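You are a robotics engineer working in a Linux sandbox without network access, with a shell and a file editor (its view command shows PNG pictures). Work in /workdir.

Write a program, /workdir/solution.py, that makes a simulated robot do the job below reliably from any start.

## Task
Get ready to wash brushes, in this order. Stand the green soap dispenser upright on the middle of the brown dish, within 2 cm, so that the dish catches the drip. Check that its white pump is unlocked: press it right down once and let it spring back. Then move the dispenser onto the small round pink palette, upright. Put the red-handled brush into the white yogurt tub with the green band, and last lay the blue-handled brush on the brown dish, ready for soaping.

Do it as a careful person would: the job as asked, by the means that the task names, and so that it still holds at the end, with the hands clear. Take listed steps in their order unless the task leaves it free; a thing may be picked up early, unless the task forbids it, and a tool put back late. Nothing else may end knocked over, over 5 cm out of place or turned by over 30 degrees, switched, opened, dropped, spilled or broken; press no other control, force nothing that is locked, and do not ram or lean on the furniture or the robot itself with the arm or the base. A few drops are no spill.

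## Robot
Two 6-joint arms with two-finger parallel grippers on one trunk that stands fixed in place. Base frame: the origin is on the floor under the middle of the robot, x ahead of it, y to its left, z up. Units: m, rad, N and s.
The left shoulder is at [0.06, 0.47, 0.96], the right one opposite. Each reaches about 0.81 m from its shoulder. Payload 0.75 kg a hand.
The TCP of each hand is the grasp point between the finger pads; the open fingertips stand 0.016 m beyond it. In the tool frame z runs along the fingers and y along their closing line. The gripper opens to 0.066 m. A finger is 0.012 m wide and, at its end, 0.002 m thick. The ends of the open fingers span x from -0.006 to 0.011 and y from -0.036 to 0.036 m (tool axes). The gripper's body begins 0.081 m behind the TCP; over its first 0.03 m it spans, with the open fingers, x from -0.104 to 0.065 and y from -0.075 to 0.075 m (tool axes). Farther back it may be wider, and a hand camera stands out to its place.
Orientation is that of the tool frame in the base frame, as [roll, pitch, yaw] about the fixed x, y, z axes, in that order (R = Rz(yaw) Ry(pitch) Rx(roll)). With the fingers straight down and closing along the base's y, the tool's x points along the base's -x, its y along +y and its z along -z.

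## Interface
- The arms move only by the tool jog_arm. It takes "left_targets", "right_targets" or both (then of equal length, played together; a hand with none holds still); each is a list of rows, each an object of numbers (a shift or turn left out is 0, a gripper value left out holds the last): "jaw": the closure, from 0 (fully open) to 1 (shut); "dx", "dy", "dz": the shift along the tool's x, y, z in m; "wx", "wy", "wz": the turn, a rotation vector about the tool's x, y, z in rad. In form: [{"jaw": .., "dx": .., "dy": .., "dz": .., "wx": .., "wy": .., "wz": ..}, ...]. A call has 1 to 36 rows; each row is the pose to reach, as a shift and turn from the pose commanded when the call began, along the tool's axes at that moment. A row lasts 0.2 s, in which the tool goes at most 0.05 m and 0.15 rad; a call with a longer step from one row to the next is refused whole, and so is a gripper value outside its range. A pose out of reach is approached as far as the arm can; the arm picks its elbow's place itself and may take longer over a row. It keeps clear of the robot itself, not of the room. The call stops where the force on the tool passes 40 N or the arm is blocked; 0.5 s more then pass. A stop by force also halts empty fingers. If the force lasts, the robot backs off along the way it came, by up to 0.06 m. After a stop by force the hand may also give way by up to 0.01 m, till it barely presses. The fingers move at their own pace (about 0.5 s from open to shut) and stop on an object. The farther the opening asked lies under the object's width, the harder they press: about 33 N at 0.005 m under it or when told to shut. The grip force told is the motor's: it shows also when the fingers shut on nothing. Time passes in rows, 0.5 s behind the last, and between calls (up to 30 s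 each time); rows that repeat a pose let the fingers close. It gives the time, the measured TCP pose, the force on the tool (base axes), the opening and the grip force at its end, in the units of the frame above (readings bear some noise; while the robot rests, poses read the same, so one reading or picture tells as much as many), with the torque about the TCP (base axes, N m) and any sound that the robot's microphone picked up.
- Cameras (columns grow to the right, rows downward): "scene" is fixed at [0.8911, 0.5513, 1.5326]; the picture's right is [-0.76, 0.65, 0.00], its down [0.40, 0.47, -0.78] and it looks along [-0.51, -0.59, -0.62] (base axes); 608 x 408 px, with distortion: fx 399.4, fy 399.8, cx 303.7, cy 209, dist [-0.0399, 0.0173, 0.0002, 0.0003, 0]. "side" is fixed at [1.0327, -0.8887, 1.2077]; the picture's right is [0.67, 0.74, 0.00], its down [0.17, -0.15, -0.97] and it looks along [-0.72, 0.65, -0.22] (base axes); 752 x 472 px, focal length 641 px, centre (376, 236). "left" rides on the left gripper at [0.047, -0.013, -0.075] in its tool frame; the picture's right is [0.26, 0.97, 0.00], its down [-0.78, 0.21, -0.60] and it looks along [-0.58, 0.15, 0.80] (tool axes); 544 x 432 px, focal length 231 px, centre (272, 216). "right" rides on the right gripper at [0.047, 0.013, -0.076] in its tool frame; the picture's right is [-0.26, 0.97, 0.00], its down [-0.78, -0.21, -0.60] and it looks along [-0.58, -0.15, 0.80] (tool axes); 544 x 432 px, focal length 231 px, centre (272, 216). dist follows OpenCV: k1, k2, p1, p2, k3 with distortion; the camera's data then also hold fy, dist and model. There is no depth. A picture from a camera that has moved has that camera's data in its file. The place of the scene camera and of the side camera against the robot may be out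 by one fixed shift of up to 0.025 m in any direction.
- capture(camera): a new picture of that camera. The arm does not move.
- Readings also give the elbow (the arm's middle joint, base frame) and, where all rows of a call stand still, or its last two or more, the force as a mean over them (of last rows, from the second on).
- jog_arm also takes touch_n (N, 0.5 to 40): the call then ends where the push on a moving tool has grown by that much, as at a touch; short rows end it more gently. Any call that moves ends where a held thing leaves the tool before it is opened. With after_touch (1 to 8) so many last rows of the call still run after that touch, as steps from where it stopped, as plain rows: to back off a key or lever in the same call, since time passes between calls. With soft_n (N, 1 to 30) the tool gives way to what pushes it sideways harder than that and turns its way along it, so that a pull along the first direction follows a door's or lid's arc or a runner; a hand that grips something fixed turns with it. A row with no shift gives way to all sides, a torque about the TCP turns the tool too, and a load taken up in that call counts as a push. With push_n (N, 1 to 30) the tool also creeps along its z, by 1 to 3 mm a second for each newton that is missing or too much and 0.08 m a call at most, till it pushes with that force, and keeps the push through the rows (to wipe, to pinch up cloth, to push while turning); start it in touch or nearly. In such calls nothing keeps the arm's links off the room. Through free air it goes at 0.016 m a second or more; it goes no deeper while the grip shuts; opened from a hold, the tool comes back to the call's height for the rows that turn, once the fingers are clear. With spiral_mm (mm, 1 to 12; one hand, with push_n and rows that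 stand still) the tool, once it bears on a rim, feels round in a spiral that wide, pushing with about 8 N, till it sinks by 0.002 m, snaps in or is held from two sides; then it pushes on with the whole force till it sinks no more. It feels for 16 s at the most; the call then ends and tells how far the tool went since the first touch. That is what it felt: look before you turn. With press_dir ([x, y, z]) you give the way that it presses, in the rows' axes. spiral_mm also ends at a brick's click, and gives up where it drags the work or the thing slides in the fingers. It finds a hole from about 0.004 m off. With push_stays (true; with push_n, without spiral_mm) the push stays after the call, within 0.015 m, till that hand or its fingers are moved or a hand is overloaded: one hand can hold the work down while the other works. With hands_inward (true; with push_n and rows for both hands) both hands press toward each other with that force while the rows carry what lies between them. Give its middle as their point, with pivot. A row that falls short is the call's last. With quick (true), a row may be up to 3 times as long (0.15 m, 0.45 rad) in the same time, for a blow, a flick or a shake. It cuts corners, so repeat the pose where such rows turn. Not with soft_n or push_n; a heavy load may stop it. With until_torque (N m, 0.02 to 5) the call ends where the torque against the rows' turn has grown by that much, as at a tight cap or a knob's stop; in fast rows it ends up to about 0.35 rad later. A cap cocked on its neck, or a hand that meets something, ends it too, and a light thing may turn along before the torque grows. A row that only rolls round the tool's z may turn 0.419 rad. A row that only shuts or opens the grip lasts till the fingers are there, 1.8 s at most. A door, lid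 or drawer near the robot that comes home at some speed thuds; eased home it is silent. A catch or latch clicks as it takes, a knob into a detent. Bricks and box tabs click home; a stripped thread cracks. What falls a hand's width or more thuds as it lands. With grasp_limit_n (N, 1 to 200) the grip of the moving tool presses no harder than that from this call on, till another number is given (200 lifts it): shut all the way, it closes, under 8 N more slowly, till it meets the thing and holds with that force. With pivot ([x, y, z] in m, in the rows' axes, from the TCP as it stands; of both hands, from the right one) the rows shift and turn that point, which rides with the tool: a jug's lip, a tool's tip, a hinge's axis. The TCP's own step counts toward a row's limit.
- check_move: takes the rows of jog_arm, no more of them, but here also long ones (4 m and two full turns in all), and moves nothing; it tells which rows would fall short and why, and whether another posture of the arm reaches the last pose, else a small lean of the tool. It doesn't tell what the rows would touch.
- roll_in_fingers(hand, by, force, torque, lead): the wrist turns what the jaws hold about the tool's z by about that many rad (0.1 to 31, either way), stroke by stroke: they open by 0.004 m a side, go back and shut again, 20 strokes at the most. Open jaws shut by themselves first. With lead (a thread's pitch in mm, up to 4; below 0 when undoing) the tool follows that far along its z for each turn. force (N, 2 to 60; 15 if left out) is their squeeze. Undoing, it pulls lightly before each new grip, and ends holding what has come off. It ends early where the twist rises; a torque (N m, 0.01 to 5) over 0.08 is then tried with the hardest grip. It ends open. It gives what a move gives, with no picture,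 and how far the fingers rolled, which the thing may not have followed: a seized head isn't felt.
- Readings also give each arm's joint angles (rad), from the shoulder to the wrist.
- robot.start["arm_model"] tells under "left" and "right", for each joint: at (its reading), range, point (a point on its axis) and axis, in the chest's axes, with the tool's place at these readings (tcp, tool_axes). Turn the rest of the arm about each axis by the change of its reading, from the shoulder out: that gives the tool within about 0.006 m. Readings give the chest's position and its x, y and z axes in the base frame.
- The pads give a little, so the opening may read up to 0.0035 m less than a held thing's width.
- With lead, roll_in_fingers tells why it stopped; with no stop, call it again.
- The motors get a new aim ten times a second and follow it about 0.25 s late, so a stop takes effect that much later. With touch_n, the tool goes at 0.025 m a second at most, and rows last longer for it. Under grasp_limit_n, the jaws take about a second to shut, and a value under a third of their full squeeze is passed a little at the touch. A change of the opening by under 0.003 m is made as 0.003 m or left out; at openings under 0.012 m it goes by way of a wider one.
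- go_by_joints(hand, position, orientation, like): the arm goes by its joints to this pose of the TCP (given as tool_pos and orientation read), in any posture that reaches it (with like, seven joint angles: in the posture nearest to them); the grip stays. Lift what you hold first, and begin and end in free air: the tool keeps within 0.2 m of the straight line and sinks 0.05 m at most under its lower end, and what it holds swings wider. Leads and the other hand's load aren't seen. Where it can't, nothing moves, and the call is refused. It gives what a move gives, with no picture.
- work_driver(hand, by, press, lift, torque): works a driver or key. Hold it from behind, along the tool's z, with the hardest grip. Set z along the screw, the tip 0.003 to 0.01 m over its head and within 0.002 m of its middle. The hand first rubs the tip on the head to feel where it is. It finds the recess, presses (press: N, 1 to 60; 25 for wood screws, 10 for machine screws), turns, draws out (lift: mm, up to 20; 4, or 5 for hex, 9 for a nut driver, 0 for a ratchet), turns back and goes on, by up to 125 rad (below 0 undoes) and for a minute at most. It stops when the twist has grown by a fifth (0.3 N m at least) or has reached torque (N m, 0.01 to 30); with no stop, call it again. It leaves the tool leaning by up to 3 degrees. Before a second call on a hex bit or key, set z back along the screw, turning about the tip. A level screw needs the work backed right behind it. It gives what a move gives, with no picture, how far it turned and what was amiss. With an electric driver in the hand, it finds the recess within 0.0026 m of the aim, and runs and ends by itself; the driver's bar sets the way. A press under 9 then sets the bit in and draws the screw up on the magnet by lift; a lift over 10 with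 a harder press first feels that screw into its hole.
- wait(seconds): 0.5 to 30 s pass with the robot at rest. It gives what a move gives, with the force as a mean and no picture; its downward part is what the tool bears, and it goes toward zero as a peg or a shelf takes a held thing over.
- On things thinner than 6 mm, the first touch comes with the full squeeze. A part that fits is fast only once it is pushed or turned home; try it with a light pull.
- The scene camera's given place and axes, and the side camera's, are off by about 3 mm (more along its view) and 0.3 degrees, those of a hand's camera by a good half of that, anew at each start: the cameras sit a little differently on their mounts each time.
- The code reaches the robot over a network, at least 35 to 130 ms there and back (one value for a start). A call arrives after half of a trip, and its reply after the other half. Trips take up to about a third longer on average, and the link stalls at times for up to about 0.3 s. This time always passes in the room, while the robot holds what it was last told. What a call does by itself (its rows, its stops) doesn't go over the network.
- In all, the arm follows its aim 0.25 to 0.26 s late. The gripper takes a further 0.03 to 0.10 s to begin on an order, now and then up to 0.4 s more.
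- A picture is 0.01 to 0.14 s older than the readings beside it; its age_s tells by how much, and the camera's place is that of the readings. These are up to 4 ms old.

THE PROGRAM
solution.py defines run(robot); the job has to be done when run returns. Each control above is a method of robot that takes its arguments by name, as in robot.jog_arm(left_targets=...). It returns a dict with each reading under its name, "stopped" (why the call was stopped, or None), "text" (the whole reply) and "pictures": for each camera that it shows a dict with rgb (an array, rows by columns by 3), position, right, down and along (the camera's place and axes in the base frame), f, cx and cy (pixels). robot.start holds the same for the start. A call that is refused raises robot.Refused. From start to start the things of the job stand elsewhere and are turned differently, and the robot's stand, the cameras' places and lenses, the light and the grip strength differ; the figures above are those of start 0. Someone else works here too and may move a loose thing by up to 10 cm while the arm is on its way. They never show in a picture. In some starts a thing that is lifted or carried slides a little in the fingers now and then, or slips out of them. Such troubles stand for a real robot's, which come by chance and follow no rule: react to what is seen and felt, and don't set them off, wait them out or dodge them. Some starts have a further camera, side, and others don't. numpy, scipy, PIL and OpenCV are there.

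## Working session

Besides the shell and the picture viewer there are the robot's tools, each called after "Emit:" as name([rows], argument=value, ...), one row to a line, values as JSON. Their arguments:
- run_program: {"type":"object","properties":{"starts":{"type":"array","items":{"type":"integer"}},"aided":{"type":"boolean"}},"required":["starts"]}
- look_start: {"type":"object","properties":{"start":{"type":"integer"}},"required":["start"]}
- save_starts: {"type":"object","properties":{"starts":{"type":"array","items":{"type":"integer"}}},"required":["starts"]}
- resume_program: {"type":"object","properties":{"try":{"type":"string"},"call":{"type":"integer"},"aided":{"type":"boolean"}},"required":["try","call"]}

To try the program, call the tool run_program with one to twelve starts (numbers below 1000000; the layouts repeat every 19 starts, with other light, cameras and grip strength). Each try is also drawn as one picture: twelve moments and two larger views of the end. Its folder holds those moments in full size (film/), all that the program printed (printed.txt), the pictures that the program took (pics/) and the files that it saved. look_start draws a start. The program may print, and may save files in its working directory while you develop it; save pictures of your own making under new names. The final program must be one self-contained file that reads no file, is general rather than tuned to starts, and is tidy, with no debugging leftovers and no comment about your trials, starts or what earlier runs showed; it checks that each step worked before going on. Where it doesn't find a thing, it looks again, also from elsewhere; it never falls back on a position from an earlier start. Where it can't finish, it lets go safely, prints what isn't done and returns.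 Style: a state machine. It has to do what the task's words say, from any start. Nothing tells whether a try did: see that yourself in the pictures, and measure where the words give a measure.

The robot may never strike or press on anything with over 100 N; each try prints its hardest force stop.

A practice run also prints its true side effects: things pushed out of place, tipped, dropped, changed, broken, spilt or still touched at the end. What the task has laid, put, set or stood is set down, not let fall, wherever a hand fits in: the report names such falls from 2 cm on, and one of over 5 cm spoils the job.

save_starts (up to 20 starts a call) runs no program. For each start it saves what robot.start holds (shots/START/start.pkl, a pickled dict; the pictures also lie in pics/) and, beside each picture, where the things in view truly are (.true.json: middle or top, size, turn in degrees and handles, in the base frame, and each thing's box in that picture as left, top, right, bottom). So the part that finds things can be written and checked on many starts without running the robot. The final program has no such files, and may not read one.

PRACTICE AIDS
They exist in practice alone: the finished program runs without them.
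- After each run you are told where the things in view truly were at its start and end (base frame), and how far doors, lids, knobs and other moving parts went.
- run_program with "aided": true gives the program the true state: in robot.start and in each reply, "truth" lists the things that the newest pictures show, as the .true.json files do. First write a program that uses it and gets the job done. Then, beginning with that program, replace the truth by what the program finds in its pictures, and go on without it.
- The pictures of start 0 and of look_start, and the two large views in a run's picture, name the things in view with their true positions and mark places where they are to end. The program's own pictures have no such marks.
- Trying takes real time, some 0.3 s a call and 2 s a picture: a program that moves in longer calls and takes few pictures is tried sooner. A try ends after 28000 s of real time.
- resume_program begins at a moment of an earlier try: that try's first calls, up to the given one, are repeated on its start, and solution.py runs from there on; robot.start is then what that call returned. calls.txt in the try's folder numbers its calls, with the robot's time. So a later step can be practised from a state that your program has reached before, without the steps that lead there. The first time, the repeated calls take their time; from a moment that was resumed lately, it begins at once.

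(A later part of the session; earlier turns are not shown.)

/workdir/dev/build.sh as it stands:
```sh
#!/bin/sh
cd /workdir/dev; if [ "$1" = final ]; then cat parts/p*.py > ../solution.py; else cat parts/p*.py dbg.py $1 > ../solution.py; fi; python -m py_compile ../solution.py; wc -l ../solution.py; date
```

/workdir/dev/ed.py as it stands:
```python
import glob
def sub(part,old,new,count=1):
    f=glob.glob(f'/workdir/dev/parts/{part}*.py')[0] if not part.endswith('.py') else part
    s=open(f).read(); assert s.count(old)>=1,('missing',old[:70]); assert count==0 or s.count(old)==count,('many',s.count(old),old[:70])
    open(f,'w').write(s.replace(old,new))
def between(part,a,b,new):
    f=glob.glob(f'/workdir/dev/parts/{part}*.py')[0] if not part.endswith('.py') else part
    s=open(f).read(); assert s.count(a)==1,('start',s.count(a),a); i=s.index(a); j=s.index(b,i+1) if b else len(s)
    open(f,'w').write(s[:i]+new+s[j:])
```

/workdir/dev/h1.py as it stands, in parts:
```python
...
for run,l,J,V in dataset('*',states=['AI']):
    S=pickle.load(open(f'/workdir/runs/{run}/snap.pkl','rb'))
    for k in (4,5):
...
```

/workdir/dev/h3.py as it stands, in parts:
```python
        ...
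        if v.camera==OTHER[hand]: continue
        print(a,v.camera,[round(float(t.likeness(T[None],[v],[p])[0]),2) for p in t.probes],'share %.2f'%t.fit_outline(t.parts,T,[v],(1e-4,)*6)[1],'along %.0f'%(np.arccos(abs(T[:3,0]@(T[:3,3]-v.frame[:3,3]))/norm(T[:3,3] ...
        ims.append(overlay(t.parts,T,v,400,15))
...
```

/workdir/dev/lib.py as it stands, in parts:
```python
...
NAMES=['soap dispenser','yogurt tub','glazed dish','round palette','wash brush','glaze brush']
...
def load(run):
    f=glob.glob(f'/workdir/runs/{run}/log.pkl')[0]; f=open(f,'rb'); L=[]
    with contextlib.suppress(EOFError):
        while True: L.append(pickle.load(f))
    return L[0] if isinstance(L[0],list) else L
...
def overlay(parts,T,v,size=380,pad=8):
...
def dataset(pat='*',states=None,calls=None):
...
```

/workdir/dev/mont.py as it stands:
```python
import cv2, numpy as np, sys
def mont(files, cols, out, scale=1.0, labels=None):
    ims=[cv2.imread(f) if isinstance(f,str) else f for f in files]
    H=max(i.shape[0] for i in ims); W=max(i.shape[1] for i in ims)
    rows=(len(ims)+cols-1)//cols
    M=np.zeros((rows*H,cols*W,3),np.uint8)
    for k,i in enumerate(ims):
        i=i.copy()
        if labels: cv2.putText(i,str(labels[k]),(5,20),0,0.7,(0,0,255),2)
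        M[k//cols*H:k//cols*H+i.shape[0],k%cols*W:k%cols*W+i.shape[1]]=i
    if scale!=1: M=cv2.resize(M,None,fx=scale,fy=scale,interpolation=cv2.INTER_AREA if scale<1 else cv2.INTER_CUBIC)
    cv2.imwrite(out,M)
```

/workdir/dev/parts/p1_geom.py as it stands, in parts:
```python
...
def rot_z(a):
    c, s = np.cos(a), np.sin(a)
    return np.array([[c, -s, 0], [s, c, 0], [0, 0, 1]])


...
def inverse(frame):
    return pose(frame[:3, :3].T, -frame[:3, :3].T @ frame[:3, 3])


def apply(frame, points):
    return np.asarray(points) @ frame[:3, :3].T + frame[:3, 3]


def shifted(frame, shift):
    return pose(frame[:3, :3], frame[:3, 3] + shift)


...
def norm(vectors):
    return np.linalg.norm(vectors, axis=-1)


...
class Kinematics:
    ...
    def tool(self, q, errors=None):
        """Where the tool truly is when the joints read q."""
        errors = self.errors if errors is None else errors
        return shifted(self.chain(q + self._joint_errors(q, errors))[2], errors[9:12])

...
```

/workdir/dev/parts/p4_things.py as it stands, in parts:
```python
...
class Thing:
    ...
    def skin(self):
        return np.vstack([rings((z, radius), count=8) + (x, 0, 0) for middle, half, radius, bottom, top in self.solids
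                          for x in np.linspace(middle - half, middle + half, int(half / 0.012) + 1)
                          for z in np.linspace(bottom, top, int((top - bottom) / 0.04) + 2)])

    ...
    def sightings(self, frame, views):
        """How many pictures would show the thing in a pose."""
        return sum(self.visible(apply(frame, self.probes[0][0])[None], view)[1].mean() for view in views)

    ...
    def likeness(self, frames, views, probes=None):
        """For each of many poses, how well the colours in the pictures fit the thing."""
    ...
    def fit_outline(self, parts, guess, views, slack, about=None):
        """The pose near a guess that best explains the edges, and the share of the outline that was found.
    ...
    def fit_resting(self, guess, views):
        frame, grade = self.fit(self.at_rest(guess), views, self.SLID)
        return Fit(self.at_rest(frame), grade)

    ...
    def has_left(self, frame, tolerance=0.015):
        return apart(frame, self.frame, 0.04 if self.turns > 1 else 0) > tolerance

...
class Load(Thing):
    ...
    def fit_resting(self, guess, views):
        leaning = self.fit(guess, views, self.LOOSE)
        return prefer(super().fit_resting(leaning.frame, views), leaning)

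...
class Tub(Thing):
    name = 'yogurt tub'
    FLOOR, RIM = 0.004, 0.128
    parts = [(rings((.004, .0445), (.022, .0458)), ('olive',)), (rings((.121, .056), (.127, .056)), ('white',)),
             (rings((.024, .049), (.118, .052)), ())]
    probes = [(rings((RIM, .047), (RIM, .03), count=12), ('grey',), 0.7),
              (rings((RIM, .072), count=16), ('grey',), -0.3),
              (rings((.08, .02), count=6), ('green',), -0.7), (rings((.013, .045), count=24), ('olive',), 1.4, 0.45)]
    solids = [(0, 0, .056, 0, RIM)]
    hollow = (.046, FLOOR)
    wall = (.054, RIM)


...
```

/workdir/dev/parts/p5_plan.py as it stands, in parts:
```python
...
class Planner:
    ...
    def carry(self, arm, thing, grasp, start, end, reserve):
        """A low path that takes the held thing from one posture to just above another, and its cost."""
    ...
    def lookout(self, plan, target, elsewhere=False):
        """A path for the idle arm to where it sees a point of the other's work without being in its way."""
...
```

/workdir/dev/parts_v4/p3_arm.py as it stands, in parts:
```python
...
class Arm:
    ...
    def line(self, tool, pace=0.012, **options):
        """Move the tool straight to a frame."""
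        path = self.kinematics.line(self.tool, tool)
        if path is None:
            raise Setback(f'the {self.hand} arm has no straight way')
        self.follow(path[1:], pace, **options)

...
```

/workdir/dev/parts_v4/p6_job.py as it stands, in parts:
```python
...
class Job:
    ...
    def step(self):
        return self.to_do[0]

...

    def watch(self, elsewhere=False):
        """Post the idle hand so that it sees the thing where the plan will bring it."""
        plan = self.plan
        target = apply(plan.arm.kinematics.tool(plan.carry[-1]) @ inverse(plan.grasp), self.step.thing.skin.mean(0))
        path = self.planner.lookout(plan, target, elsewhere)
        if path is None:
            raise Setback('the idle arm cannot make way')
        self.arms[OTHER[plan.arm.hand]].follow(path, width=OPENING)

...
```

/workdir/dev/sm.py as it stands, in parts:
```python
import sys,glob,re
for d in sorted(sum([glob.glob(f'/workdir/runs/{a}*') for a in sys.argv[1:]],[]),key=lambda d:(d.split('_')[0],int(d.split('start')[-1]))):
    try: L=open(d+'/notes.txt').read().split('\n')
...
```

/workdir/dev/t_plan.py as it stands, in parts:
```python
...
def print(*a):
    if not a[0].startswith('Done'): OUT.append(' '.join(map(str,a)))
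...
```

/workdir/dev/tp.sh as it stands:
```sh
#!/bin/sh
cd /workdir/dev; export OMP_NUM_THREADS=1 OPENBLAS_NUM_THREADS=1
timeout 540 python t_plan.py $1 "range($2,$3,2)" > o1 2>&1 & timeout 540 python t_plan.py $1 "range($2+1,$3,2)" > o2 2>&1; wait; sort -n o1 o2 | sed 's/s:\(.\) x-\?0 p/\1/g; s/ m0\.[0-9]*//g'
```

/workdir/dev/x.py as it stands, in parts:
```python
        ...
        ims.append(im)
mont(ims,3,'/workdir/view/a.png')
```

Emit:
run_program(starts=[54,58,63,68,70,73,74,77], aided=true)

```text
start 54: the program ran to its end; ended at 239 s after 149 calls; force stops 0; side effects: none; picture: runs/024_start54/film.png
truly, at the start (base frame, m): soap dispenser middle [0.648, -0.228, 0.848], turned 90.0 degrees; glazed dish middle [0.427, -0.005, 0.793], turned 144.0 degrees; soap dispenser pump middle [0.648, -0.238, 0.938], slid to -0.0 (shut 0.0, open 0.013); round palette middle [0.422, -0.191, 0.786], turned -22.0 degrees; wash brush middle [0.463, 0.242, 0.786], turned -102.0 degrees; yogurt tub middle [0.574, 0.206, 0.844], turned 80.0 degrees; glaze brush middle [0.388, 0.212, 0.786], turned 91.0 degrees; string spool middle [0.36, 0.45, 0.818], turned 90.0 degrees
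truly, at the end (base frame, m): soap dispenser middle [0.424, -0.19, 0.861], turned 91.0 degrees; glazed dish middle [0.427, -0.005, 0.793], turned 144.0 degrees; soap dispenser pump middle [0.424, -0.2, 0.95], slid to -0.0 (shut 0.0, open 0.013); round palette middle [0.422, -0.191, 0.786], turned -22.0 degrees; wash brush middle [0.578, 0.225, 0.871], turned -99.0 degrees; yogurt tub middle [0.574, 0.206, 0.844], turned 80.0 degrees; glaze brush middle [0.427, -0.005, 0.811], turned 121.0 degrees; string spool middle [0.36, 0.45, 0.818], turned 90.0 degrees; twine offcut middle [0.46, 0.454, 0.782]; card set middle [0.64, 0.388, 0.819], turned 108.0 degrees; card set middle [0.645, 0.386, 0.822], turned 120.0 degrees; card set middle [0.649, 0.387, 0.825], turned 112.0 degrees; card set middle [0.655, 0.383, 0.828], turned 117.0 degrees
truly, parts that move: soap dispenser pump slides from 0 (shut) to 13 (open) mm: -0 at the start, -0 to 13 on the way, -0 at the end; stickered laptop lid turns from 0 (shut) to 135 (open) degrees: 107 at the start, 107 to 107 on the way, 107 at the end

start 58: the program ran to its end; ended at 248 s after 158 calls; force stops 0; side effects: none; picture: runs/024_start58/film.png
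truly, at the start (base frame, m): soap dispenser middle [0.538, -0.275, 0.848], turned 90.0 degrees; glazed dish middle [0.616, -0.027, 0.793], turned -104.0 degrees; soap dispenser pump middle [0.538, -0.285, 0.938], slid to -0.0 (shut 0.0, open 0.013); round palette middle [0.463, -0.106, 0.786], turned 168.0 degrees; wash brush middle [0.45, 0.271, 0.786], turned -60.0 degrees; yogurt tub middle [0.615, 0.201, 0.844], turned 21.0 degrees; glaze brush middle [0.331, 0.099, 0.786], turned 85.0 degrees
truly, at the end (base frame, m): soap dispenser middle [0.466, -0.108, 0.861], turned 121.0 degrees; glazed dish middle [0.616, -0.027, 0.793], turned -104.0 degrees; soap dispenser pump middle [0.471, -0.116, 0.95], slid to -0.0 (shut 0.0, open 0.013); round palette middle [0.463, -0.106, 0.786], turned 168.0 degrees; wash brush middle [0.606, 0.225, 0.878], turned -68.0 degrees; yogurt tub middle [0.617, 0.2, 0.844], turned 21.0 degrees; glaze brush middle [0.615, -0.028, 0.811], turned 72.0 degrees; string spool middle [0.36, 0.45, 0.818], turned 90.0 degrees; twine offcut middle [0.46, 0.454, 0.782]; card set middle [0.64, 0.388, 0.819], turned 108.0 degrees; card set middle [0.645, 0.386, 0.822], turned 120.0 degrees; card set middle [0.649, 0.387, 0.825], turned 112.0 degrees; card set middle [0.655, 0.382, 0.828], turned 117.0 degrees; card set middle [0.638, 0.393, 0.816], turned 116.0 degrees; paperback book middle [0.643, 0.364, 0.797], turned 110.0 degrees
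truly, parts that move: soap dispenser pump slides from 0 (shut) to 13 (open) mm: -0 at the start, -0 to 13 on the way, -0 at the end; stickered laptop lid turns from 0 (shut) to 135 (open) degrees: 107 at the start, 107 to 107 on the way, 107 at the end

start 63: the program ran to its end; ended at 249 s after 153 calls; force stops 0; side effects: none; picture: runs/024_start63/film.png
truly, at the start (base frame, m): soap dispenser middle [0.478, -0.219, 0.848], turned 90.0 degrees; glazed dish middle [0.605, -0.046, 0.793], turned 19.0 degrees; soap dispenser pump middle [0.478, -0.229, 0.938], slid to -0.0 (shut 0.0, open 0.013); round palette middle [0.364, -0.216, 0.786], turned -98.0 degrees; wash brush middle [0.474, 0.157, 0.786], turned 88.0 degrees; yogurt tub middle [0.643, 0.163, 0.844], turned 91.0 degrees; glaze brush middle [0.331, 0.194, 0.786], turned -108.0 degrees
truly, at the end (base frame, m): soap dispenser middle [0.365, -0.216, 0.861], turned 90.0 degrees; glazed dish middle [0.605, -0.046, 0.793], turned 19.0 degrees; soap dispenser pump middle [0.365, -0.226, 0.95], slid to -0.0 (shut 0.0, open 0.013); round palette middle [0.364, -0.216, 0.786], turned -98.0 degrees; wash brush middle [0.643, 0.137, 0.878], turned 89.0 degrees; yogurt tub middle [0.643, 0.163, 0.844], turned 90.0 degrees; glaze brush middle [0.606, -0.046, 0.811], turned -49.0 degrees; string spool middle [0.36, 0.45, 0.818], turned 90.0 degrees; twine offcut middle [0.46, 0.454, 0.782]; card set middle [0.64, 0.388, 0.819], turned 108.0 degrees; card set middle [0.645, 0.386, 0.822], turned 120.0 degrees
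truly, parts that move: soap dispenser pump slides from 0 (shut) to 13 (open) mm: -0 at the start, -0 to 13 on the way, -0 at the end; stickered laptop lid turns from 0 (shut) to 135 (open) degrees: 107 at the start, 107 to 107 on the way, 107 at the end

start 68: the program ran to its end; ended at 259 s after 170 calls; force stops 0; side effects: none; picture: runs/024_start68/film.png
truly, at the start (base frame, m): soap dispenser middle [0.621, -0.06, 0.848], turned 90.0 degrees; glazed dish middle [0.485, -0.01, 0.793], turned -1.0 degrees; soap dispenser pump middle [0.621, -0.07, 0.938], slid to -0.0 (shut 0.0, open 0.013); round palette middle [0.516, -0.183, 0.786], turned 76.0 degrees; wash brush middle [0.481, 0.258, 0.786], turned 114.0 degrees; yogurt tub middle [0.631, 0.186, 0.844], turned -4.0 degrees; glaze brush middle [0.366, 0.105, 0.786], turned 80.0 degrees
truly, at the end (base frame, m): soap dispenser middle [0.516, -0.182, 0.861], turned 75.0 degrees; glazed dish middle [0.485, -0.01, 0.793], turned -1.0 degrees; soap dispenser pump middle [0.513, -0.191, 0.95], slid to -0.0 (shut 0.0, open 0.013); round palette middle [0.516, -0.183, 0.786], turned 76.0 degrees; wash brush middle [0.657, 0.182, 0.871], turned -176.0 degrees; yogurt tub middle [0.637, 0.186, 0.844], turned -5.0 degrees; glaze brush middle [0.484, -0.008, 0.811], turned 123.0 degrees; string spool middle [0.36, 0.45, 0.818], turned 90.0 degrees; twine offcut middle [0.46, 0.454, 0.782]; card set middle [0.64, 0.388, 0.819], turned 108.0 degrees; card set middle [0.645, 0.386, 0.822], turned 120.0 degrees; card set middle [0.649, 0.387, 0.825], turned 112.0 degrees; card set middle [0.655, 0.382, 0.828], turned 117.0 degrees
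truly, parts that move: soap dispenser pump slides from 0 (shut) to 13 (open) mm: -0 at the start, -0 to 13 on the way, -0 at the end; stickered laptop lid turns from 0 (shut) to 135 (open) degrees: 107 at the start, 107 to 107 on the way, 107 at the end
132 Setback: the blue brush has moved.

start 70: the program ran to its end; ended at 248 s after 169 calls; force stops 0; side effects: none; picture: runs/024_start70/film.png
truly, at the start (base frame, m): soap dispenser middle [0.527, -0.174, 0.848], turned 90.0 degrees; glazed dish middle [0.607, -0.046, 0.793], turned 170.0 degrees; soap dispenser pump middle [0.527, -0.184, 0.938], slid to -0.0 (shut 0.0, open 0.013); round palette middle [0.343, -0.051, 0.786], turned 6.0 degrees; wash brush middle [0.47, 0.213, 0.786], turned -93.0 degrees; yogurt tub middle [0.574, 0.249, 0.844], turned 154.0 degrees; glaze brush middle [0.354, 0.111, 0.786], turned -122.0 degrees
truly, at the end (base frame, m): soap dispenser middle [0.344, -0.051, 0.861], turned 106.0 degrees; glazed dish middle [0.607, -0.046, 0.793], turned 170.0 degrees; soap dispenser pump middle [0.346, -0.06, 0.95], slid to -0.0 (shut 0.0, open 0.013); round palette middle [0.343, -0.051, 0.786], turned 6.0 degrees; wash brush middle [0.555, 0.247, 0.871], turned 1.0 degrees; yogurt tub middle [0.574, 0.249, 0.844], turned 154.0 degrees; glaze brush middle [0.606, -0.046, 0.811], turned -44.0 degrees; string spool middle [0.36, 0.5, 0.818], turned 90.0 degrees
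truly, parts that move: soap dispenser pump slides from 0 (shut) to 13 (open) mm: -0 at the start, -0 to 13 on the way, -0 at the end; stickered laptop lid turns from 0 (shut) to 135 (open) degrees: 107 at the start, 107 to 107 on the way, 107 at the end

start 73: the program ran to its end; ended at 230 s after 150 calls; force stops 0; side effects: none; picture: runs/024_start73/film.png
truly, at the start (base frame, m): soap dispenser middle [0.648, -0.228, 0.848], turned 90.0 degrees; glazed dish middle [0.427, -0.005, 0.793], turned 144.0 degrees; soap dispenser pump middle [0.648, -0.238, 0.938], slid to -0.0 (shut 0.0, open 0.013); round palette middle [0.422, -0.191, 0.786], turned -22.0 degrees; wash brush middle [0.463, 0.242, 0.786], turned -102.0 degrees; yogurt tub middle [0.574, 0.206, 0.844], turned 80.0 degrees; glaze brush middle [0.388, 0.212, 0.786], turned 91.0 degrees
truly, at the end (base frame, m): soap dispenser middle [0.423, -0.189, 0.861], turned 88.0 degrees; glazed dish middle [0.427, -0.005, 0.793], turned 144.0 degrees; soap dispenser pump middle [0.423, -0.199, 0.95], slid to -0.0 (shut 0.0, open 0.013); round palette middle [0.422, -0.191, 0.786], turned -22.0 degrees; wash brush middle [0.578, 0.232, 0.877], turned -97.0 degrees; yogurt tub middle [0.574, 0.206, 0.844], turned 80.0 degrees; glaze brush middle [0.428, -0.005, 0.811], turned 106.0 degrees; string spool middle [0.36, 0.45, 0.818], turned 90.0 degrees; twine offcut middle [0.46, 0.454, 0.782]; card set middle [0.64, 0.388, 0.819], turned 108.0 degrees; card set middle [0.645, 0.386, 0.822], turned 120.0 degrees; card set middle [0.649, 0.387, 0.825], turned 112.0 degrees; card set middle [0.655, 0.382, 0.828], turned 117.0 degrees
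truly, parts that move: soap dispenser pump slides from 0 (shut) to 13 (open) mm: -0 at the start, -0 to 13 on the way, -0 at the end; stickered laptop lid turns from 0 (shut) to 135 (open) degrees: 107 at the start, 107 to 107 on the way, 107 at the end

start 74: the program ran to its end; ended at 235 s after 156 calls; force stops 0; side effects: none; picture: runs/024_start74/film.png
truly, at the start (base frame, m): soap dispenser middle [0.549, -0.282, 0.848], turned 90.0 degrees; glazed dish middle [0.567, -0.013, 0.793], turned -140.0 degrees; soap dispenser pump middle [0.549, -0.292, 0.938], slid to -0.0 (shut 0.0, open 0.013); round palette middle [0.386, -0.275, 0.786], turned 116.0 degrees; wash brush middle [0.479, 0.274, 0.786], turned 69.0 degrees; yogurt tub middle [0.624, 0.198, 0.844], turned -118.0 degrees; glaze brush middle [0.335, 0.137, 0.786], turned -78.0 degrees
truly, at the end (base frame, m): soap dispenser middle [0.387, -0.272, 0.861], turned 91.0 degrees; glazed dish middle [0.567, -0.013, 0.793], turned -140.0 degrees; soap dispenser pump middle [0.387, -0.281, 0.95], slid to -0.0 (shut 0.0, open 0.013); round palette middle [0.386, -0.275, 0.786], turned 116.0 degrees; wash brush middle [0.615, 0.175, 0.877], turned 68.0 degrees; yogurt tub middle [0.624, 0.198, 0.844], turned -118.0 degrees; glaze brush middle [0.567, -0.012, 0.811], turned -48.0 degrees; string spool middle [0.36, 0.45, 0.818], turned 90.0 degrees; twine offcut middle [0.46, 0.454, 0.782]; card set middle [0.64, 0.388, 0.819], turned 108.0 degrees; card set middle [0.645, 0.386, 0.822], turned 120.0 degrees; card set middle [0.649, 0.387, 0.825], turned 112.0 degrees
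truly, parts that move: soap dispenser pump slides from 0 (shut) to 13 (open) mm: -0 at the start, -0 to 13 on the way, -0 at the end; stickered laptop lid turns from 0 (shut) to 135 (open) degrees: 107 at the start, 107 to 107 on the way, 107 at the end

start 77: the program ran to its end; ended at 241 s after 147 calls; force stops 0; side effects: none; picture: runs/024_start77/film.png
truly, at the start (base frame, m): soap dispenser middle [0.538, -0.275, 0.848], turned 90.0 degrees; glazed dish middle [0.616, -0.027, 0.793], turned -104.0 degrees; soap dispenser pump middle [0.538, -0.285, 0.938], slid to -0.0 (shut 0.0, open 0.013); round palette middle [0.463, -0.106, 0.786], turned 168.0 degrees; wash brush middle [0.45, 0.271, 0.786], turned -60.0 degrees; yogurt tub middle [0.615, 0.201, 0.844], turned 21.0 degrees; glaze brush middle [0.331, 0.099, 0.786], turned 85.0 degrees
truly, at the end (base frame, m): soap dispenser middle [0.465, -0.108, 0.861], turned 120.0 degrees; glazed dish middle [0.616, -0.027, 0.793], turned -104.0 degrees; soap dispenser pump middle [0.47, -0.117, 0.95], slid to -0.0 (shut 0.0, open 0.013); round palette middle [0.463, -0.106, 0.786], turned 169.0 degrees; wash brush middle [0.606, 0.226, 0.879], turned -67.0 degrees; yogurt tub middle [0.615, 0.2, 0.844], turned 21.0 degrees; glaze brush middle [0.617, -0.027, 0.811], turned 70.0 degrees; string spool middle [0.36, 0.45, 0.818], turned 90.0 degrees; twine offcut middle [0.46, 0.454, 0.782]; card set middle [0.64, 0.388, 0.819], turned 108.0 degrees; card set middle [0.645, 0.386, 0.822], turned 120.0 degrees; card set middle [0.649, 0.387, 0.825], turned 112.0 degrees; card set middle [0.655, 0.382, 0.828], turned 117.0 degrees; paperback book middle [0.643, 0.364, 0.797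], turned 110.0 degrees
truly, parts that move: soap dispenser pump slides from 0 (shut) to 13 (open) mm: -0 at the start, -0 to 13 on the way, -0 at the end; stickered laptop lid turns from 0 (shut) to 135 (open) degrees: 107 at the start, 107 to 107 on the way, 107 at the end
```

```bash
cd /workdir/dev; python sm.py 024; for d in ../runs/024*; do echo $d; grep -B1 "in hand moved" $d/notes.txt | grep -v '^--' | cut -c1-150 | grep -A1 "red brush" ; done
cat > ctr.py <<'E'
exec(open('lib.py').read())
import os
for d in sorted(sum([glob.glob(f'/workdir/runs/{a}*') for a in sys.argv[1:]],[])):
    run=d.split('/')[-1]; L=load(run); T={t['name']:t for t in L[0][2].get('truth',[])}
    if not T: continue
    S=pickle.load(open(d+'/snap.pkl','rb')); st=[(i,n) for i,n,_ in S if n.isupper()]; out=[]
    marks=[i for i,n in st if n=='PRESS']+[st[k+1][0] for k,(i,n) in enumerate(st) if n=='INSPECT']
    for i,(n,k,r) in enumerate(L):
        if n=='capture': T.update({t['name']:t for t in r['truth']})
        if i in marks: out.append('%.1f'%(1e3*norm(np.subtract(T[NAMES[0]]['centre'],T[NAMES[2]]['centre'])[:2])))
    print(run,'dispenser off the dish middle, mm, before/after press:',out)
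E
python ctr.py 024 023
```

```text
024_start54 Rtcas|Lpi|Rtcas|Ltcas?|Ltcas|k wall=449,233MB so0.66 yo0.67 br0.79 pi0.68 re0.65 bl1.09
    109:yogurt~0.56 114:yogurt~0.60
024_start58 Rtcas|Rpi|Rtcas|Ltcas|Rtcacas|k wall=471,232MB so0.71 yo0.65 br0.87 pi0.67 re0.83 bl0.79
    25:soap~0.60 78:soap~0.61 109:yogurt~0.62 138:redERR7@0.96 142:redERR7@0.95 153:redERR7@0.95
024_start63 Rtcas|Rpi|Rtcas|Ltcas?|Ltcas|k wall=495,232MB so0.73 yo0.65 br0.86 pi0.68 re0.84 bl0.99
    43:yogurt~0.59 117:yogurt~0.58
024_start68 Rtcas|Rpi|Rtcas|Ltcacas|RtR?Ltcas|k wall=514,230MB so0.83 yo0.66 br0.92 pi0.69 re0.78 bl0.72
    21:yogurtERR8@0.93 117:yogurt~0.58 145:redERR13@0.84 154:redERR12@0.78
    132 PRINT Setback: the blue brush has moved.
024_start70 Rtcas|Rpi|Rtcas|Ltcas|LtcasLtcas|k wall=506,232MB so0.69 yo0.93 br0.78 pi0.78 re0.74 bl0.88
    152:pink~0.22 164:pink~0.13
024_start73 Rtcas|Rpi|Rtcas|Ltcas|Ltcas|k wall=443,232MB so0.73 yo0.72 br0.83 pi0.74 re0.71 bl0.91
    21:blue~0.00 30:blue~0.53 122:redERR14@0.99 145:redERR17@0.93
024_start74 Rtcas|Rpi|Rtcas|LtLtLtcas|Ltcas|k wall=476,238MB so0.63 yo0.74 br0.86 pi0.66 re0.89 bl0.92
    139:redERR8@1.00 151:redERR7@1.02 156:redERR7@0.93
024_start77 Rtcas|Rpi|Rtcas|Ltcas|Rtcas|k wall=461,230MB so0.70 yo0.67 br0.96 pi0.82 re0.86 bl0.72
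    41:blue~0.33 68:blue~0.41 72:blue~0.49 96:soapERR8@0.70
../runs/024_start54
103   find red brush 0.89  (569.4 228.4 1023.6) yaw -89 tilt 71.3 err (-3.6 1.4 -0.4) tyaw -90.0 ttilt 71
103   in hand moved (-0.0 0.9 0.7 3.8 -11.9 7.2)
../runs/024_start58
109   find red brush 0.85  (606.6 220.5 1012.6) yaw -68 tilt 89.8 err (-1.4 -1.5 0.6) tyaw -68.0 ttilt 90
109   in hand moved (0.9 -0.5 0.2 0.9 -3.3 1.4)
113   find red brush 0.86  (607.2 220.7 1010.1) yaw -68 tilt 89.8 err (-0.8 -1.3 -0.9) tyaw -68.0 ttilt 90
113   in hand moved (0.6 0.2 -2.5 2.6 0.7 0.1)
../runs/024_start63
105   find red brush 0.84  (646.8 141.0 1021.9) yaw 91 tilt 89.8 err (2.8 1.0 -0.1) tyaw 91.0 ttilt 90
105   in hand moved (1.3 -0.0 2.2 -8.2 -4.7 6.6)
../runs/024_start68
107   find red brush 0.96  (645.3 184.1 1021.3) yaw -177 tilt 74.6 err (0.3 1.1 -0.7) tyaw -178.0 ttilt 74
107   in hand moved (-0.3 -0.5 -2.4 -11.1 -0.1 3.5)
111   find red brush 0.86  (646.2 184.1 904.3) yaw -178 tilt 74.9 err (0.2 1.1 -0.7) tyaw 180.0 ttilt 75
111   in hand moved (-0.1 -0.1 0.7 -3.2 -3.5 0.8)
../runs/024_start70
103   find red brush 0.88  (552.0 246.2 1019.0) yaw 1 tilt 116.8 err (0.0 0.2 0.0) tyaw 1.0 ttilt 117
103   in hand moved (0.7 -2.4 1.1 10.0 0.2 1.5)
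../runs/024_start73
105   find red brush 1.00  (569.4 232.4 1021.3) yaw -91 tilt 70.8 err (-2.6 3.4 0.3) tyaw -91.0 ttilt 71
105   in hand moved (-0.1 1.2 -0.4 0.1 0.8 5.0)
../runs/024_start74
113   find red brush 0.89  (620.2 178.4 1022.5) yaw 66 tilt 72.4 err (4.2 1.4 0.5) tyaw 66.0 ttilt 74
113   in hand moved (1.0 -1.7 -0.3 -22.6 -4.6 -8.2)
../runs/024_start77
106   find red brush 0.86  (606.2 219.7 1012.2) yaw -67 tilt 89.9 err (-0.8 -3.3 0.2) tyaw -67.0 ttilt 90
106   in hand moved (1.2 -0.0 0.2 6.4 -1.8 2.5)
023_start35 dispenser off the dish middle, mm, before/after press: ['1.4', '1.4']
023_start54 dispenser off the dish middle, mm, before/after press: ['5.0', '5.0']
024_start54 dispenser off the dish middle, mm, before/after press: ['1.0', '1.0']
024_start58 dispenser off the dish middle, mm, before/after press: ['2.2', '2.2']
024_start63 dispenser off the dish middle, mm, before/after press: ['3.2', '3.2']
024_start68 dispenser off the dish middle, mm, before/after press: ['1.0', '1.0']
024_start70 dispenser off the dish middle, mm, before/after press: ['1.0', '1.0']
024_start73 dispenser off the dish middle, mm, before/after press: ['0.0', '0.0']
024_start74 dispenser off the dish middle, mm, before/after press: ['4.2', '4.2']
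024_start77 dispenser off the dish middle, mm, before/after press: ['1.4', '1.4']
```

```bash
cd /workdir/dev; export OMP_NUM_THREADS=1 OPENBLAS_NUM_THREADS=1
(python mkset.py 024_start5 024_start6 > o1 & python mkset.py 024_start7 > o2; wait); cat o1 o2
cat > u1.py <<'E'
exec(open('lib.py').read())
k=int(sys.argv[1]); ims=[]
for a in sys.argv[2:]:
  r,c=a.split(':')
  for run,l,J,V in dataset('0'+r.replace('s','_start'),calls=[int(c)-2,int(c)-1,int(c)]):
    t=J.things[k]; T=t.frame; f=t.fit_resting(T,V); print(a,l['state'],'%.2f'%f.grade); T=f.frame
    for v in V:
        print('  ',v.camera,[round(float(t.likeness(T[None],[v],[p])[0]),2) for p in t.probes],'share %.2f'%t.fit_outline(t.parts,T,[v],(1e-4,)*6)[1],'sight %.1f'%t.sightings(T,[v]))
        ims.append(overlay(t.parts,T,v,300,15))
    ims+=[np.zeros((300,300,3),np.uint8)]*(3-len(V))
mont(ims,3,'/workdir/view/a.png')
E
python u1.py 1 24s54:109 24s58:109 24s63:117 24s68:117
```

```text
024_start54 28 
024_start58 29 
024_start63 28 
024_start68 31 
024_start70 31 
024_start73 27 
024_start74 29 
024_start77 27 
24s54:109 SET_DOWN 0.57
   scene [0.48, 0.0, 0.0, 0.0] share 0.58 sight 0.4
   right [0.54, -0.13, 0.0, 0.0] share 0.30 sight 0.8
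24s58:109 AIM 0.60
   scene [0.64, 0.0, 0.0, 0.0] share 0.55 sight 0.7
   left [0.46, -0.0, 0.0, 0.0] share 0.61 sight 0.4
   right [0.62, -0.18, 0.0, 0.0] share 0.09 sight 1.0
24s63:117 SET_DOWN 0.59
   scene [0.64, -0.0, 0.0, 0.0] share 0.85 sight 0.7
   left [0.44, -0.24, 0.0, 0.0] share 0.10 sight 1.0
   right [0.58, -0.21, 0.0, 0.07] share 0.09 sight 1.0
24s68:117 SET_DOWN 0.62
   scene [0.52, -0.11, 0.0, 0.41] share 0.44 sight 0.6
   right [0.36, -0.13, 0.0, 0.0] share 0.12 sight 0.4
```

View /workdir/view/a.png

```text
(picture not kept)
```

```bash
cd /workdir/dev; export OMP_NUM_THREADS=1 OPENBLAS_NUM_THREADS=1
cat > u2.py <<'E'
exec(open('lib.py').read())
rng=np.random.default_rng(0); A=[];B=[]
for run,l,J,V in dataset(sys.argv[1],states=('AI','SE','TA')):
    t=J.things[1]
    if t.frame is None: continue
    T=t.frame; A.append(t.fit_resting(T,V).grade)
    for _ in range(5):
        t.frame=shifted(T,rng.uniform(.025,.1)*rot_z(rng.uniform(0,7))[:,0]); f=t.fit_resting(t.frame,V)
        if not t.has_left(f.frame): B.append((f.grade,norm(t.place-T[:3,3])))
B=np.array(B); print(len(A),'true',np.percentile(A,[0,1,3,10,50]).round(2),len(B),'stale',np.percentile(B[:,0],[50,90,98,99.5,100]).round(2),B[np.argsort(-B[:,0])[:6]].round(3).tolist())
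E
timeout 500 python u2.py "024*" > o1 & timeout 500 python u2.py "015*" > o2; wait; cat o1 o2
grep -n -A32 "^10[3-6] STATE AIM" ../runs/024_start68/notes.txt | cut -c1-170 | head -60
```

```text
174 true [0.57 0.59 0.62 0.71 0.92] 622 stale [0.19 0.35 0.44 0.48 0.58] [[0.584, 0.033], [0.491, 0.04], [0.489, 0.038], [0.485, 0.037], [0.463, 0.033], [0.454, 0.045]]
184 true [0.47 0.63 0.78 0.82 0.97] 651 stale [0.19 0.33 0.44 0.55 0.61] [[0.609, 0.028], [0.576, 0.03], [0.57, 0.025], [0.557, 0.026], [0.537, 0.089], [0.53, 0.072]]
156:104 STATE AIM t=173 cpu=32 wall=367
157-105     TRUE wash brush [0.645, 0.183, 1.022] -178.0 74 [0.924, 1.12] None
158-107   find soap dispenser 0.94  (517.7 -179.8 860.5) yaw -105 tilt 0.0 err (1.7 2.2 -0.5) tyaw 75.0 ttilt 0
159-107   find yogurt tub 0.71  (634.1 185.5 844.0) yaw -10 tilt 0.0 err (3.1 -0.5 0.0) tyaw -4.0 ttilt 0
160-107   find brown dish 1.18  (488.0 -10.1 793.0) yaw -2 tilt 0.0 err (3.0 -0.1 0.0) tyaw -1.0 ttilt 0
161-107   find pink palette 0.69  (517.3 -182.0 786.0) yaw 6 tilt 0.0 err (1.3 1.0 0.0) tyaw 76.0 ttilt 0
162-107   find blue brush 1.04  (367.5 106.4 786.0) yaw 81 tilt 0.0 err (1.5 1.4 0.0) tyaw 80.0 ttilt 0
163-107   find red brush 0.96  (645.3 184.1 1021.3) yaw -177 tilt 74.6 err (0.3 1.1 -0.7) tyaw -178.0 ttilt 74
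164-107   in hand moved (-0.3 -0.5 -2.4 -11.1 -0.1 3.5)
165-107 STATE CARRY t=173 cpu=33 wall=370
166-108     move l (645.9 184.5 940.7) miss (-0.4 -1.1 0.5 -5.7 5.4 3.4) F [13.5, -10.5, -6.1] load 0.0 w 0.0125
167-108 STATE AIM t=177 cpu=33 wall=376
168-109     TRUE wash brush [0.646, 0.183, 0.905] 180.0 75 [0.807, 1.003] None
169-111   find soap dispenser 0.94  (517.7 -179.9 860.5) yaw -105 tilt 0.0 err (1.7 2.1 -0.5) tyaw 75.0 ttilt 0
170-111   find yogurt tub 0.66  (634.1 185.5 844.0) yaw -10 tilt 0.0 err (3.1 -0.5 0.0) tyaw -4.0 ttilt 0
171-111   find brown dish 1.18  (488.2 -10.3 793.0) yaw -1 tilt 0.0 err (3.2 -0.3 0.0) tyaw -1.0 ttilt 0
172-111   find pink palette 0.72  (517.3 -182.0 786.0) yaw 6 tilt 0.0 err (1.3 1.0 0.0) tyaw 76.0 ttilt 0
173-111   find blue brush 1.06  (367.7 106.7 786.0) yaw 81 tilt 0.0 err (1.7 1.7 0.0) tyaw 80.0 ttilt 0
174-111   find red brush 0.86  (646.2 184.1 904.3) yaw -178 tilt 74.9 err (0.2 1.1 -0.7) tyaw 180.0 ttilt 75
175-111   in hand moved (-0.1 -0.1 0.7 -3.2 -3.5 0.8)
176-111 STATE SET_DOWN t=177 cpu=34 wall=380
177-112     move l (645.4 185.0 937.1) miss (-1.1 -0.6 -2.4 -1.9 3.9 -0.9) F [0.9, -1.7, 3.0] load 0.0 w 0.0125
178-113     move l (647.1 186.3 934.0) miss (0.6 0.7 0.9 -5.4 2.3 -1.5) F [-12.5, 8.1, 5.2] load 0.0 w 0.0125
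179-114     move l (646.8 185.6 922.3) miss (0.2 -0.1 -0.7 -2.0 5.4 -1.1) F [3.7, -1.1, 5.3] load 0.0 w 0.0125
180-115     move l (646.6 185.3 922.2) miss (0.0 -0.3 0.1 -6.1 2.6 0.4) F [3.7, -1.0, 3.4] load 0.0 w 0.0125
181-116     TRUE wash brush [0.646, 0.184, 0.886] 179.0 75 [0.788, 0.984] None
182-117   find yogurt tub 0.58 UNSEEN (634.1 185.5 844.0) yaw -10 tilt 0.0 err (3.1 -0.5 0.0) tyaw -4.0 ttilt 0
183-118     grip l 0.0355 0.1 (646.3 186.0 921.4) [-0.62  0.91  1.28  1.95  0.67 -2.23]
184-119     move l (579.5 186.5 937.7) miss (0.7 0.6 -2.4 -6.5 2.1 0.8) F [13.6, -9.4, -7.5] load 0.0 w 0.0355
185-120     TRUE wash brush [0.657, 0.182, 0.871] -176.0 58 [0.783, 0.959] None
186-120     TRUE yogurt tub [0.637, 0.186, 0.844] -5.0 0 [0.78, 0.908] None
187-122   find soap dispenser 0.94  (517.8 -180.0 860.5) yaw -105 tilt 0.0 err (1.8 2.0 -0.5) tyaw 75.0 ttilt 0
188-122   find yogurt tub 0.72  (634.1 185.5 844.0) yaw -10 tilt 0.0 err (-2.9 -0.5 0.0) tyaw -5.0 ttilt 0
```

```bash
cd /workdir/dev; export OMP_NUM_THREADS=1 OPENBLAS_NUM_THREADS=1
python - <<'E'
from ed import *
sub('p4','''    name = 'yogurt tub'
''','''    name = 'yogurt tub'
    GOOD_GRADE = 0.55
''')
between('p6','    def watch(self, elsewhere=False):','        if path is None:','''    def watch(self, elsewhere=False):
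        """Post the idle hand so that it sees the thing come down on the plan's goal."""
        plan, middle = self.plan, self.step.thing.skin.mean(0)
        above = plan.arm.kinematics.tool(plan.carry[-1]) @ inverse(plan.grasp)
        path = self.planner.lookout(plan, (apply(above, middle) + apply(plan.goal, middle)) / 2, elsewhere)
''')
E
./tp.sh 0 0 19 | cut -c1-200
```

```text
0 26s R20>20 h47 | P:R p20 | R20>20 h47 | r:L x28 p78>78 h31 | r:L x-67 p78>-11 h152 | b:L x28 p78>78 h13 | b:R x35 p56>56 h49
1 8s R10>10 h47 | P:R p20 | R10>10 h46 | r:L x-73 p78>30 h151 | b:R x-92 p56>56 h162
2 4s R20>20 h46 | P:R p30 | R20>20 h48 | r:L x-70 p90>0 h151 | b:R x-93 p66>66 h49
3 24s R20>20 h46 | P:R p30 | R20>20 h47 | r:L x-67 p78>-11 h151 | b:L x-18 p78>78 h12 | b:R x35 p56>56 h101
4 10s R10>10 h47 | P:R p30 | R20>20 h47 | r:L x25 p90>90 h34 | r:L x-67 p78>-11 h152 | b:L x-93 p66>66 h51
5 7s R10>10 h46 | P:L p30 | L10>10 h48 | r:L x-70 p90>-0 h150 | b:L x3 p78>78 h11 | b:L x35 p56>56 h49
6 7s R20>20 h48 | P:R p30 | R20>20 h47 | r:L x-67 p78>-11 h151 | b:L x-97 p56>56 h52
7 7s R20>20 h47 | P:L p30 | R10>10 h47 | r:L x-70 p90>27 h150 | b:L x-93 p66>66 h52
8 4s R20>20 h47 | P:L p30 | R20>20 h47 | r:L x-70 p90>-0 h151 | b:L x-18 p78>78 h48
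9 5s R20>20 h48 | P:R p30 | R20>20 h48 | r:L x-73 p78>11 h151 | b:L x-90 p78>78 h50
10 15s R10>10 h48 | P:L p20 | L20>20 h47 | r:L x25 p90>90 h12 | r:L x-67 p78>-11 h150 | b:L x-93 p66>66 h52
11 7s R10>10 h47 | P:R p30 | R20>20 h48 | r:L x-35 p90>15 h147 | b:R x-90 p78>78 h49
12 32s R20>20 h47 | P:R p30 | R20>20 h48 | r:L x30 p56>56 h13 | r:L x-67 p78>-11 h151 | b:R x-90 p78>78 h52
13 8s R20>20 h47 | P:R p20 | R20>20 h47 | r:L x-92 p56>50 h151 | b:L x-3 p78>78 h15 | b:L x-97 p56>56 h68
14 6s L10>10 h45 | P:L p30 | L20>20 h48 | r:L x-73 p78>30 h153 | b:L x-90 p78>78 h50
15 8s R20>20 h47 | P:R p30 | R20>20 h47 | r:L x-70 p90>0 h152 | b:L x6 p66>66 h47
16 3s R20>20 h47 | P:R p30 | R20>20 h48 | r:L x-73 p78>30 h152 | b:L x6 p66>66 h47
17 4s R20>20 h46 | P:R p30 | R20>20 h47 | r:L x-70 p90>0 h150 | b:L x-76 p66>66 h51
18 6s R20>20 h47 | P:R p30 | R20>20 h47 | r:L x-75 p56>13 h152 | b:L x-93 p66>66 h51
```

```bash
cd /workdir/dev; cp -r parts parts_v5; ./build.sh
```

```text
1923 ../solution.py
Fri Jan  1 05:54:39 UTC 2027
```

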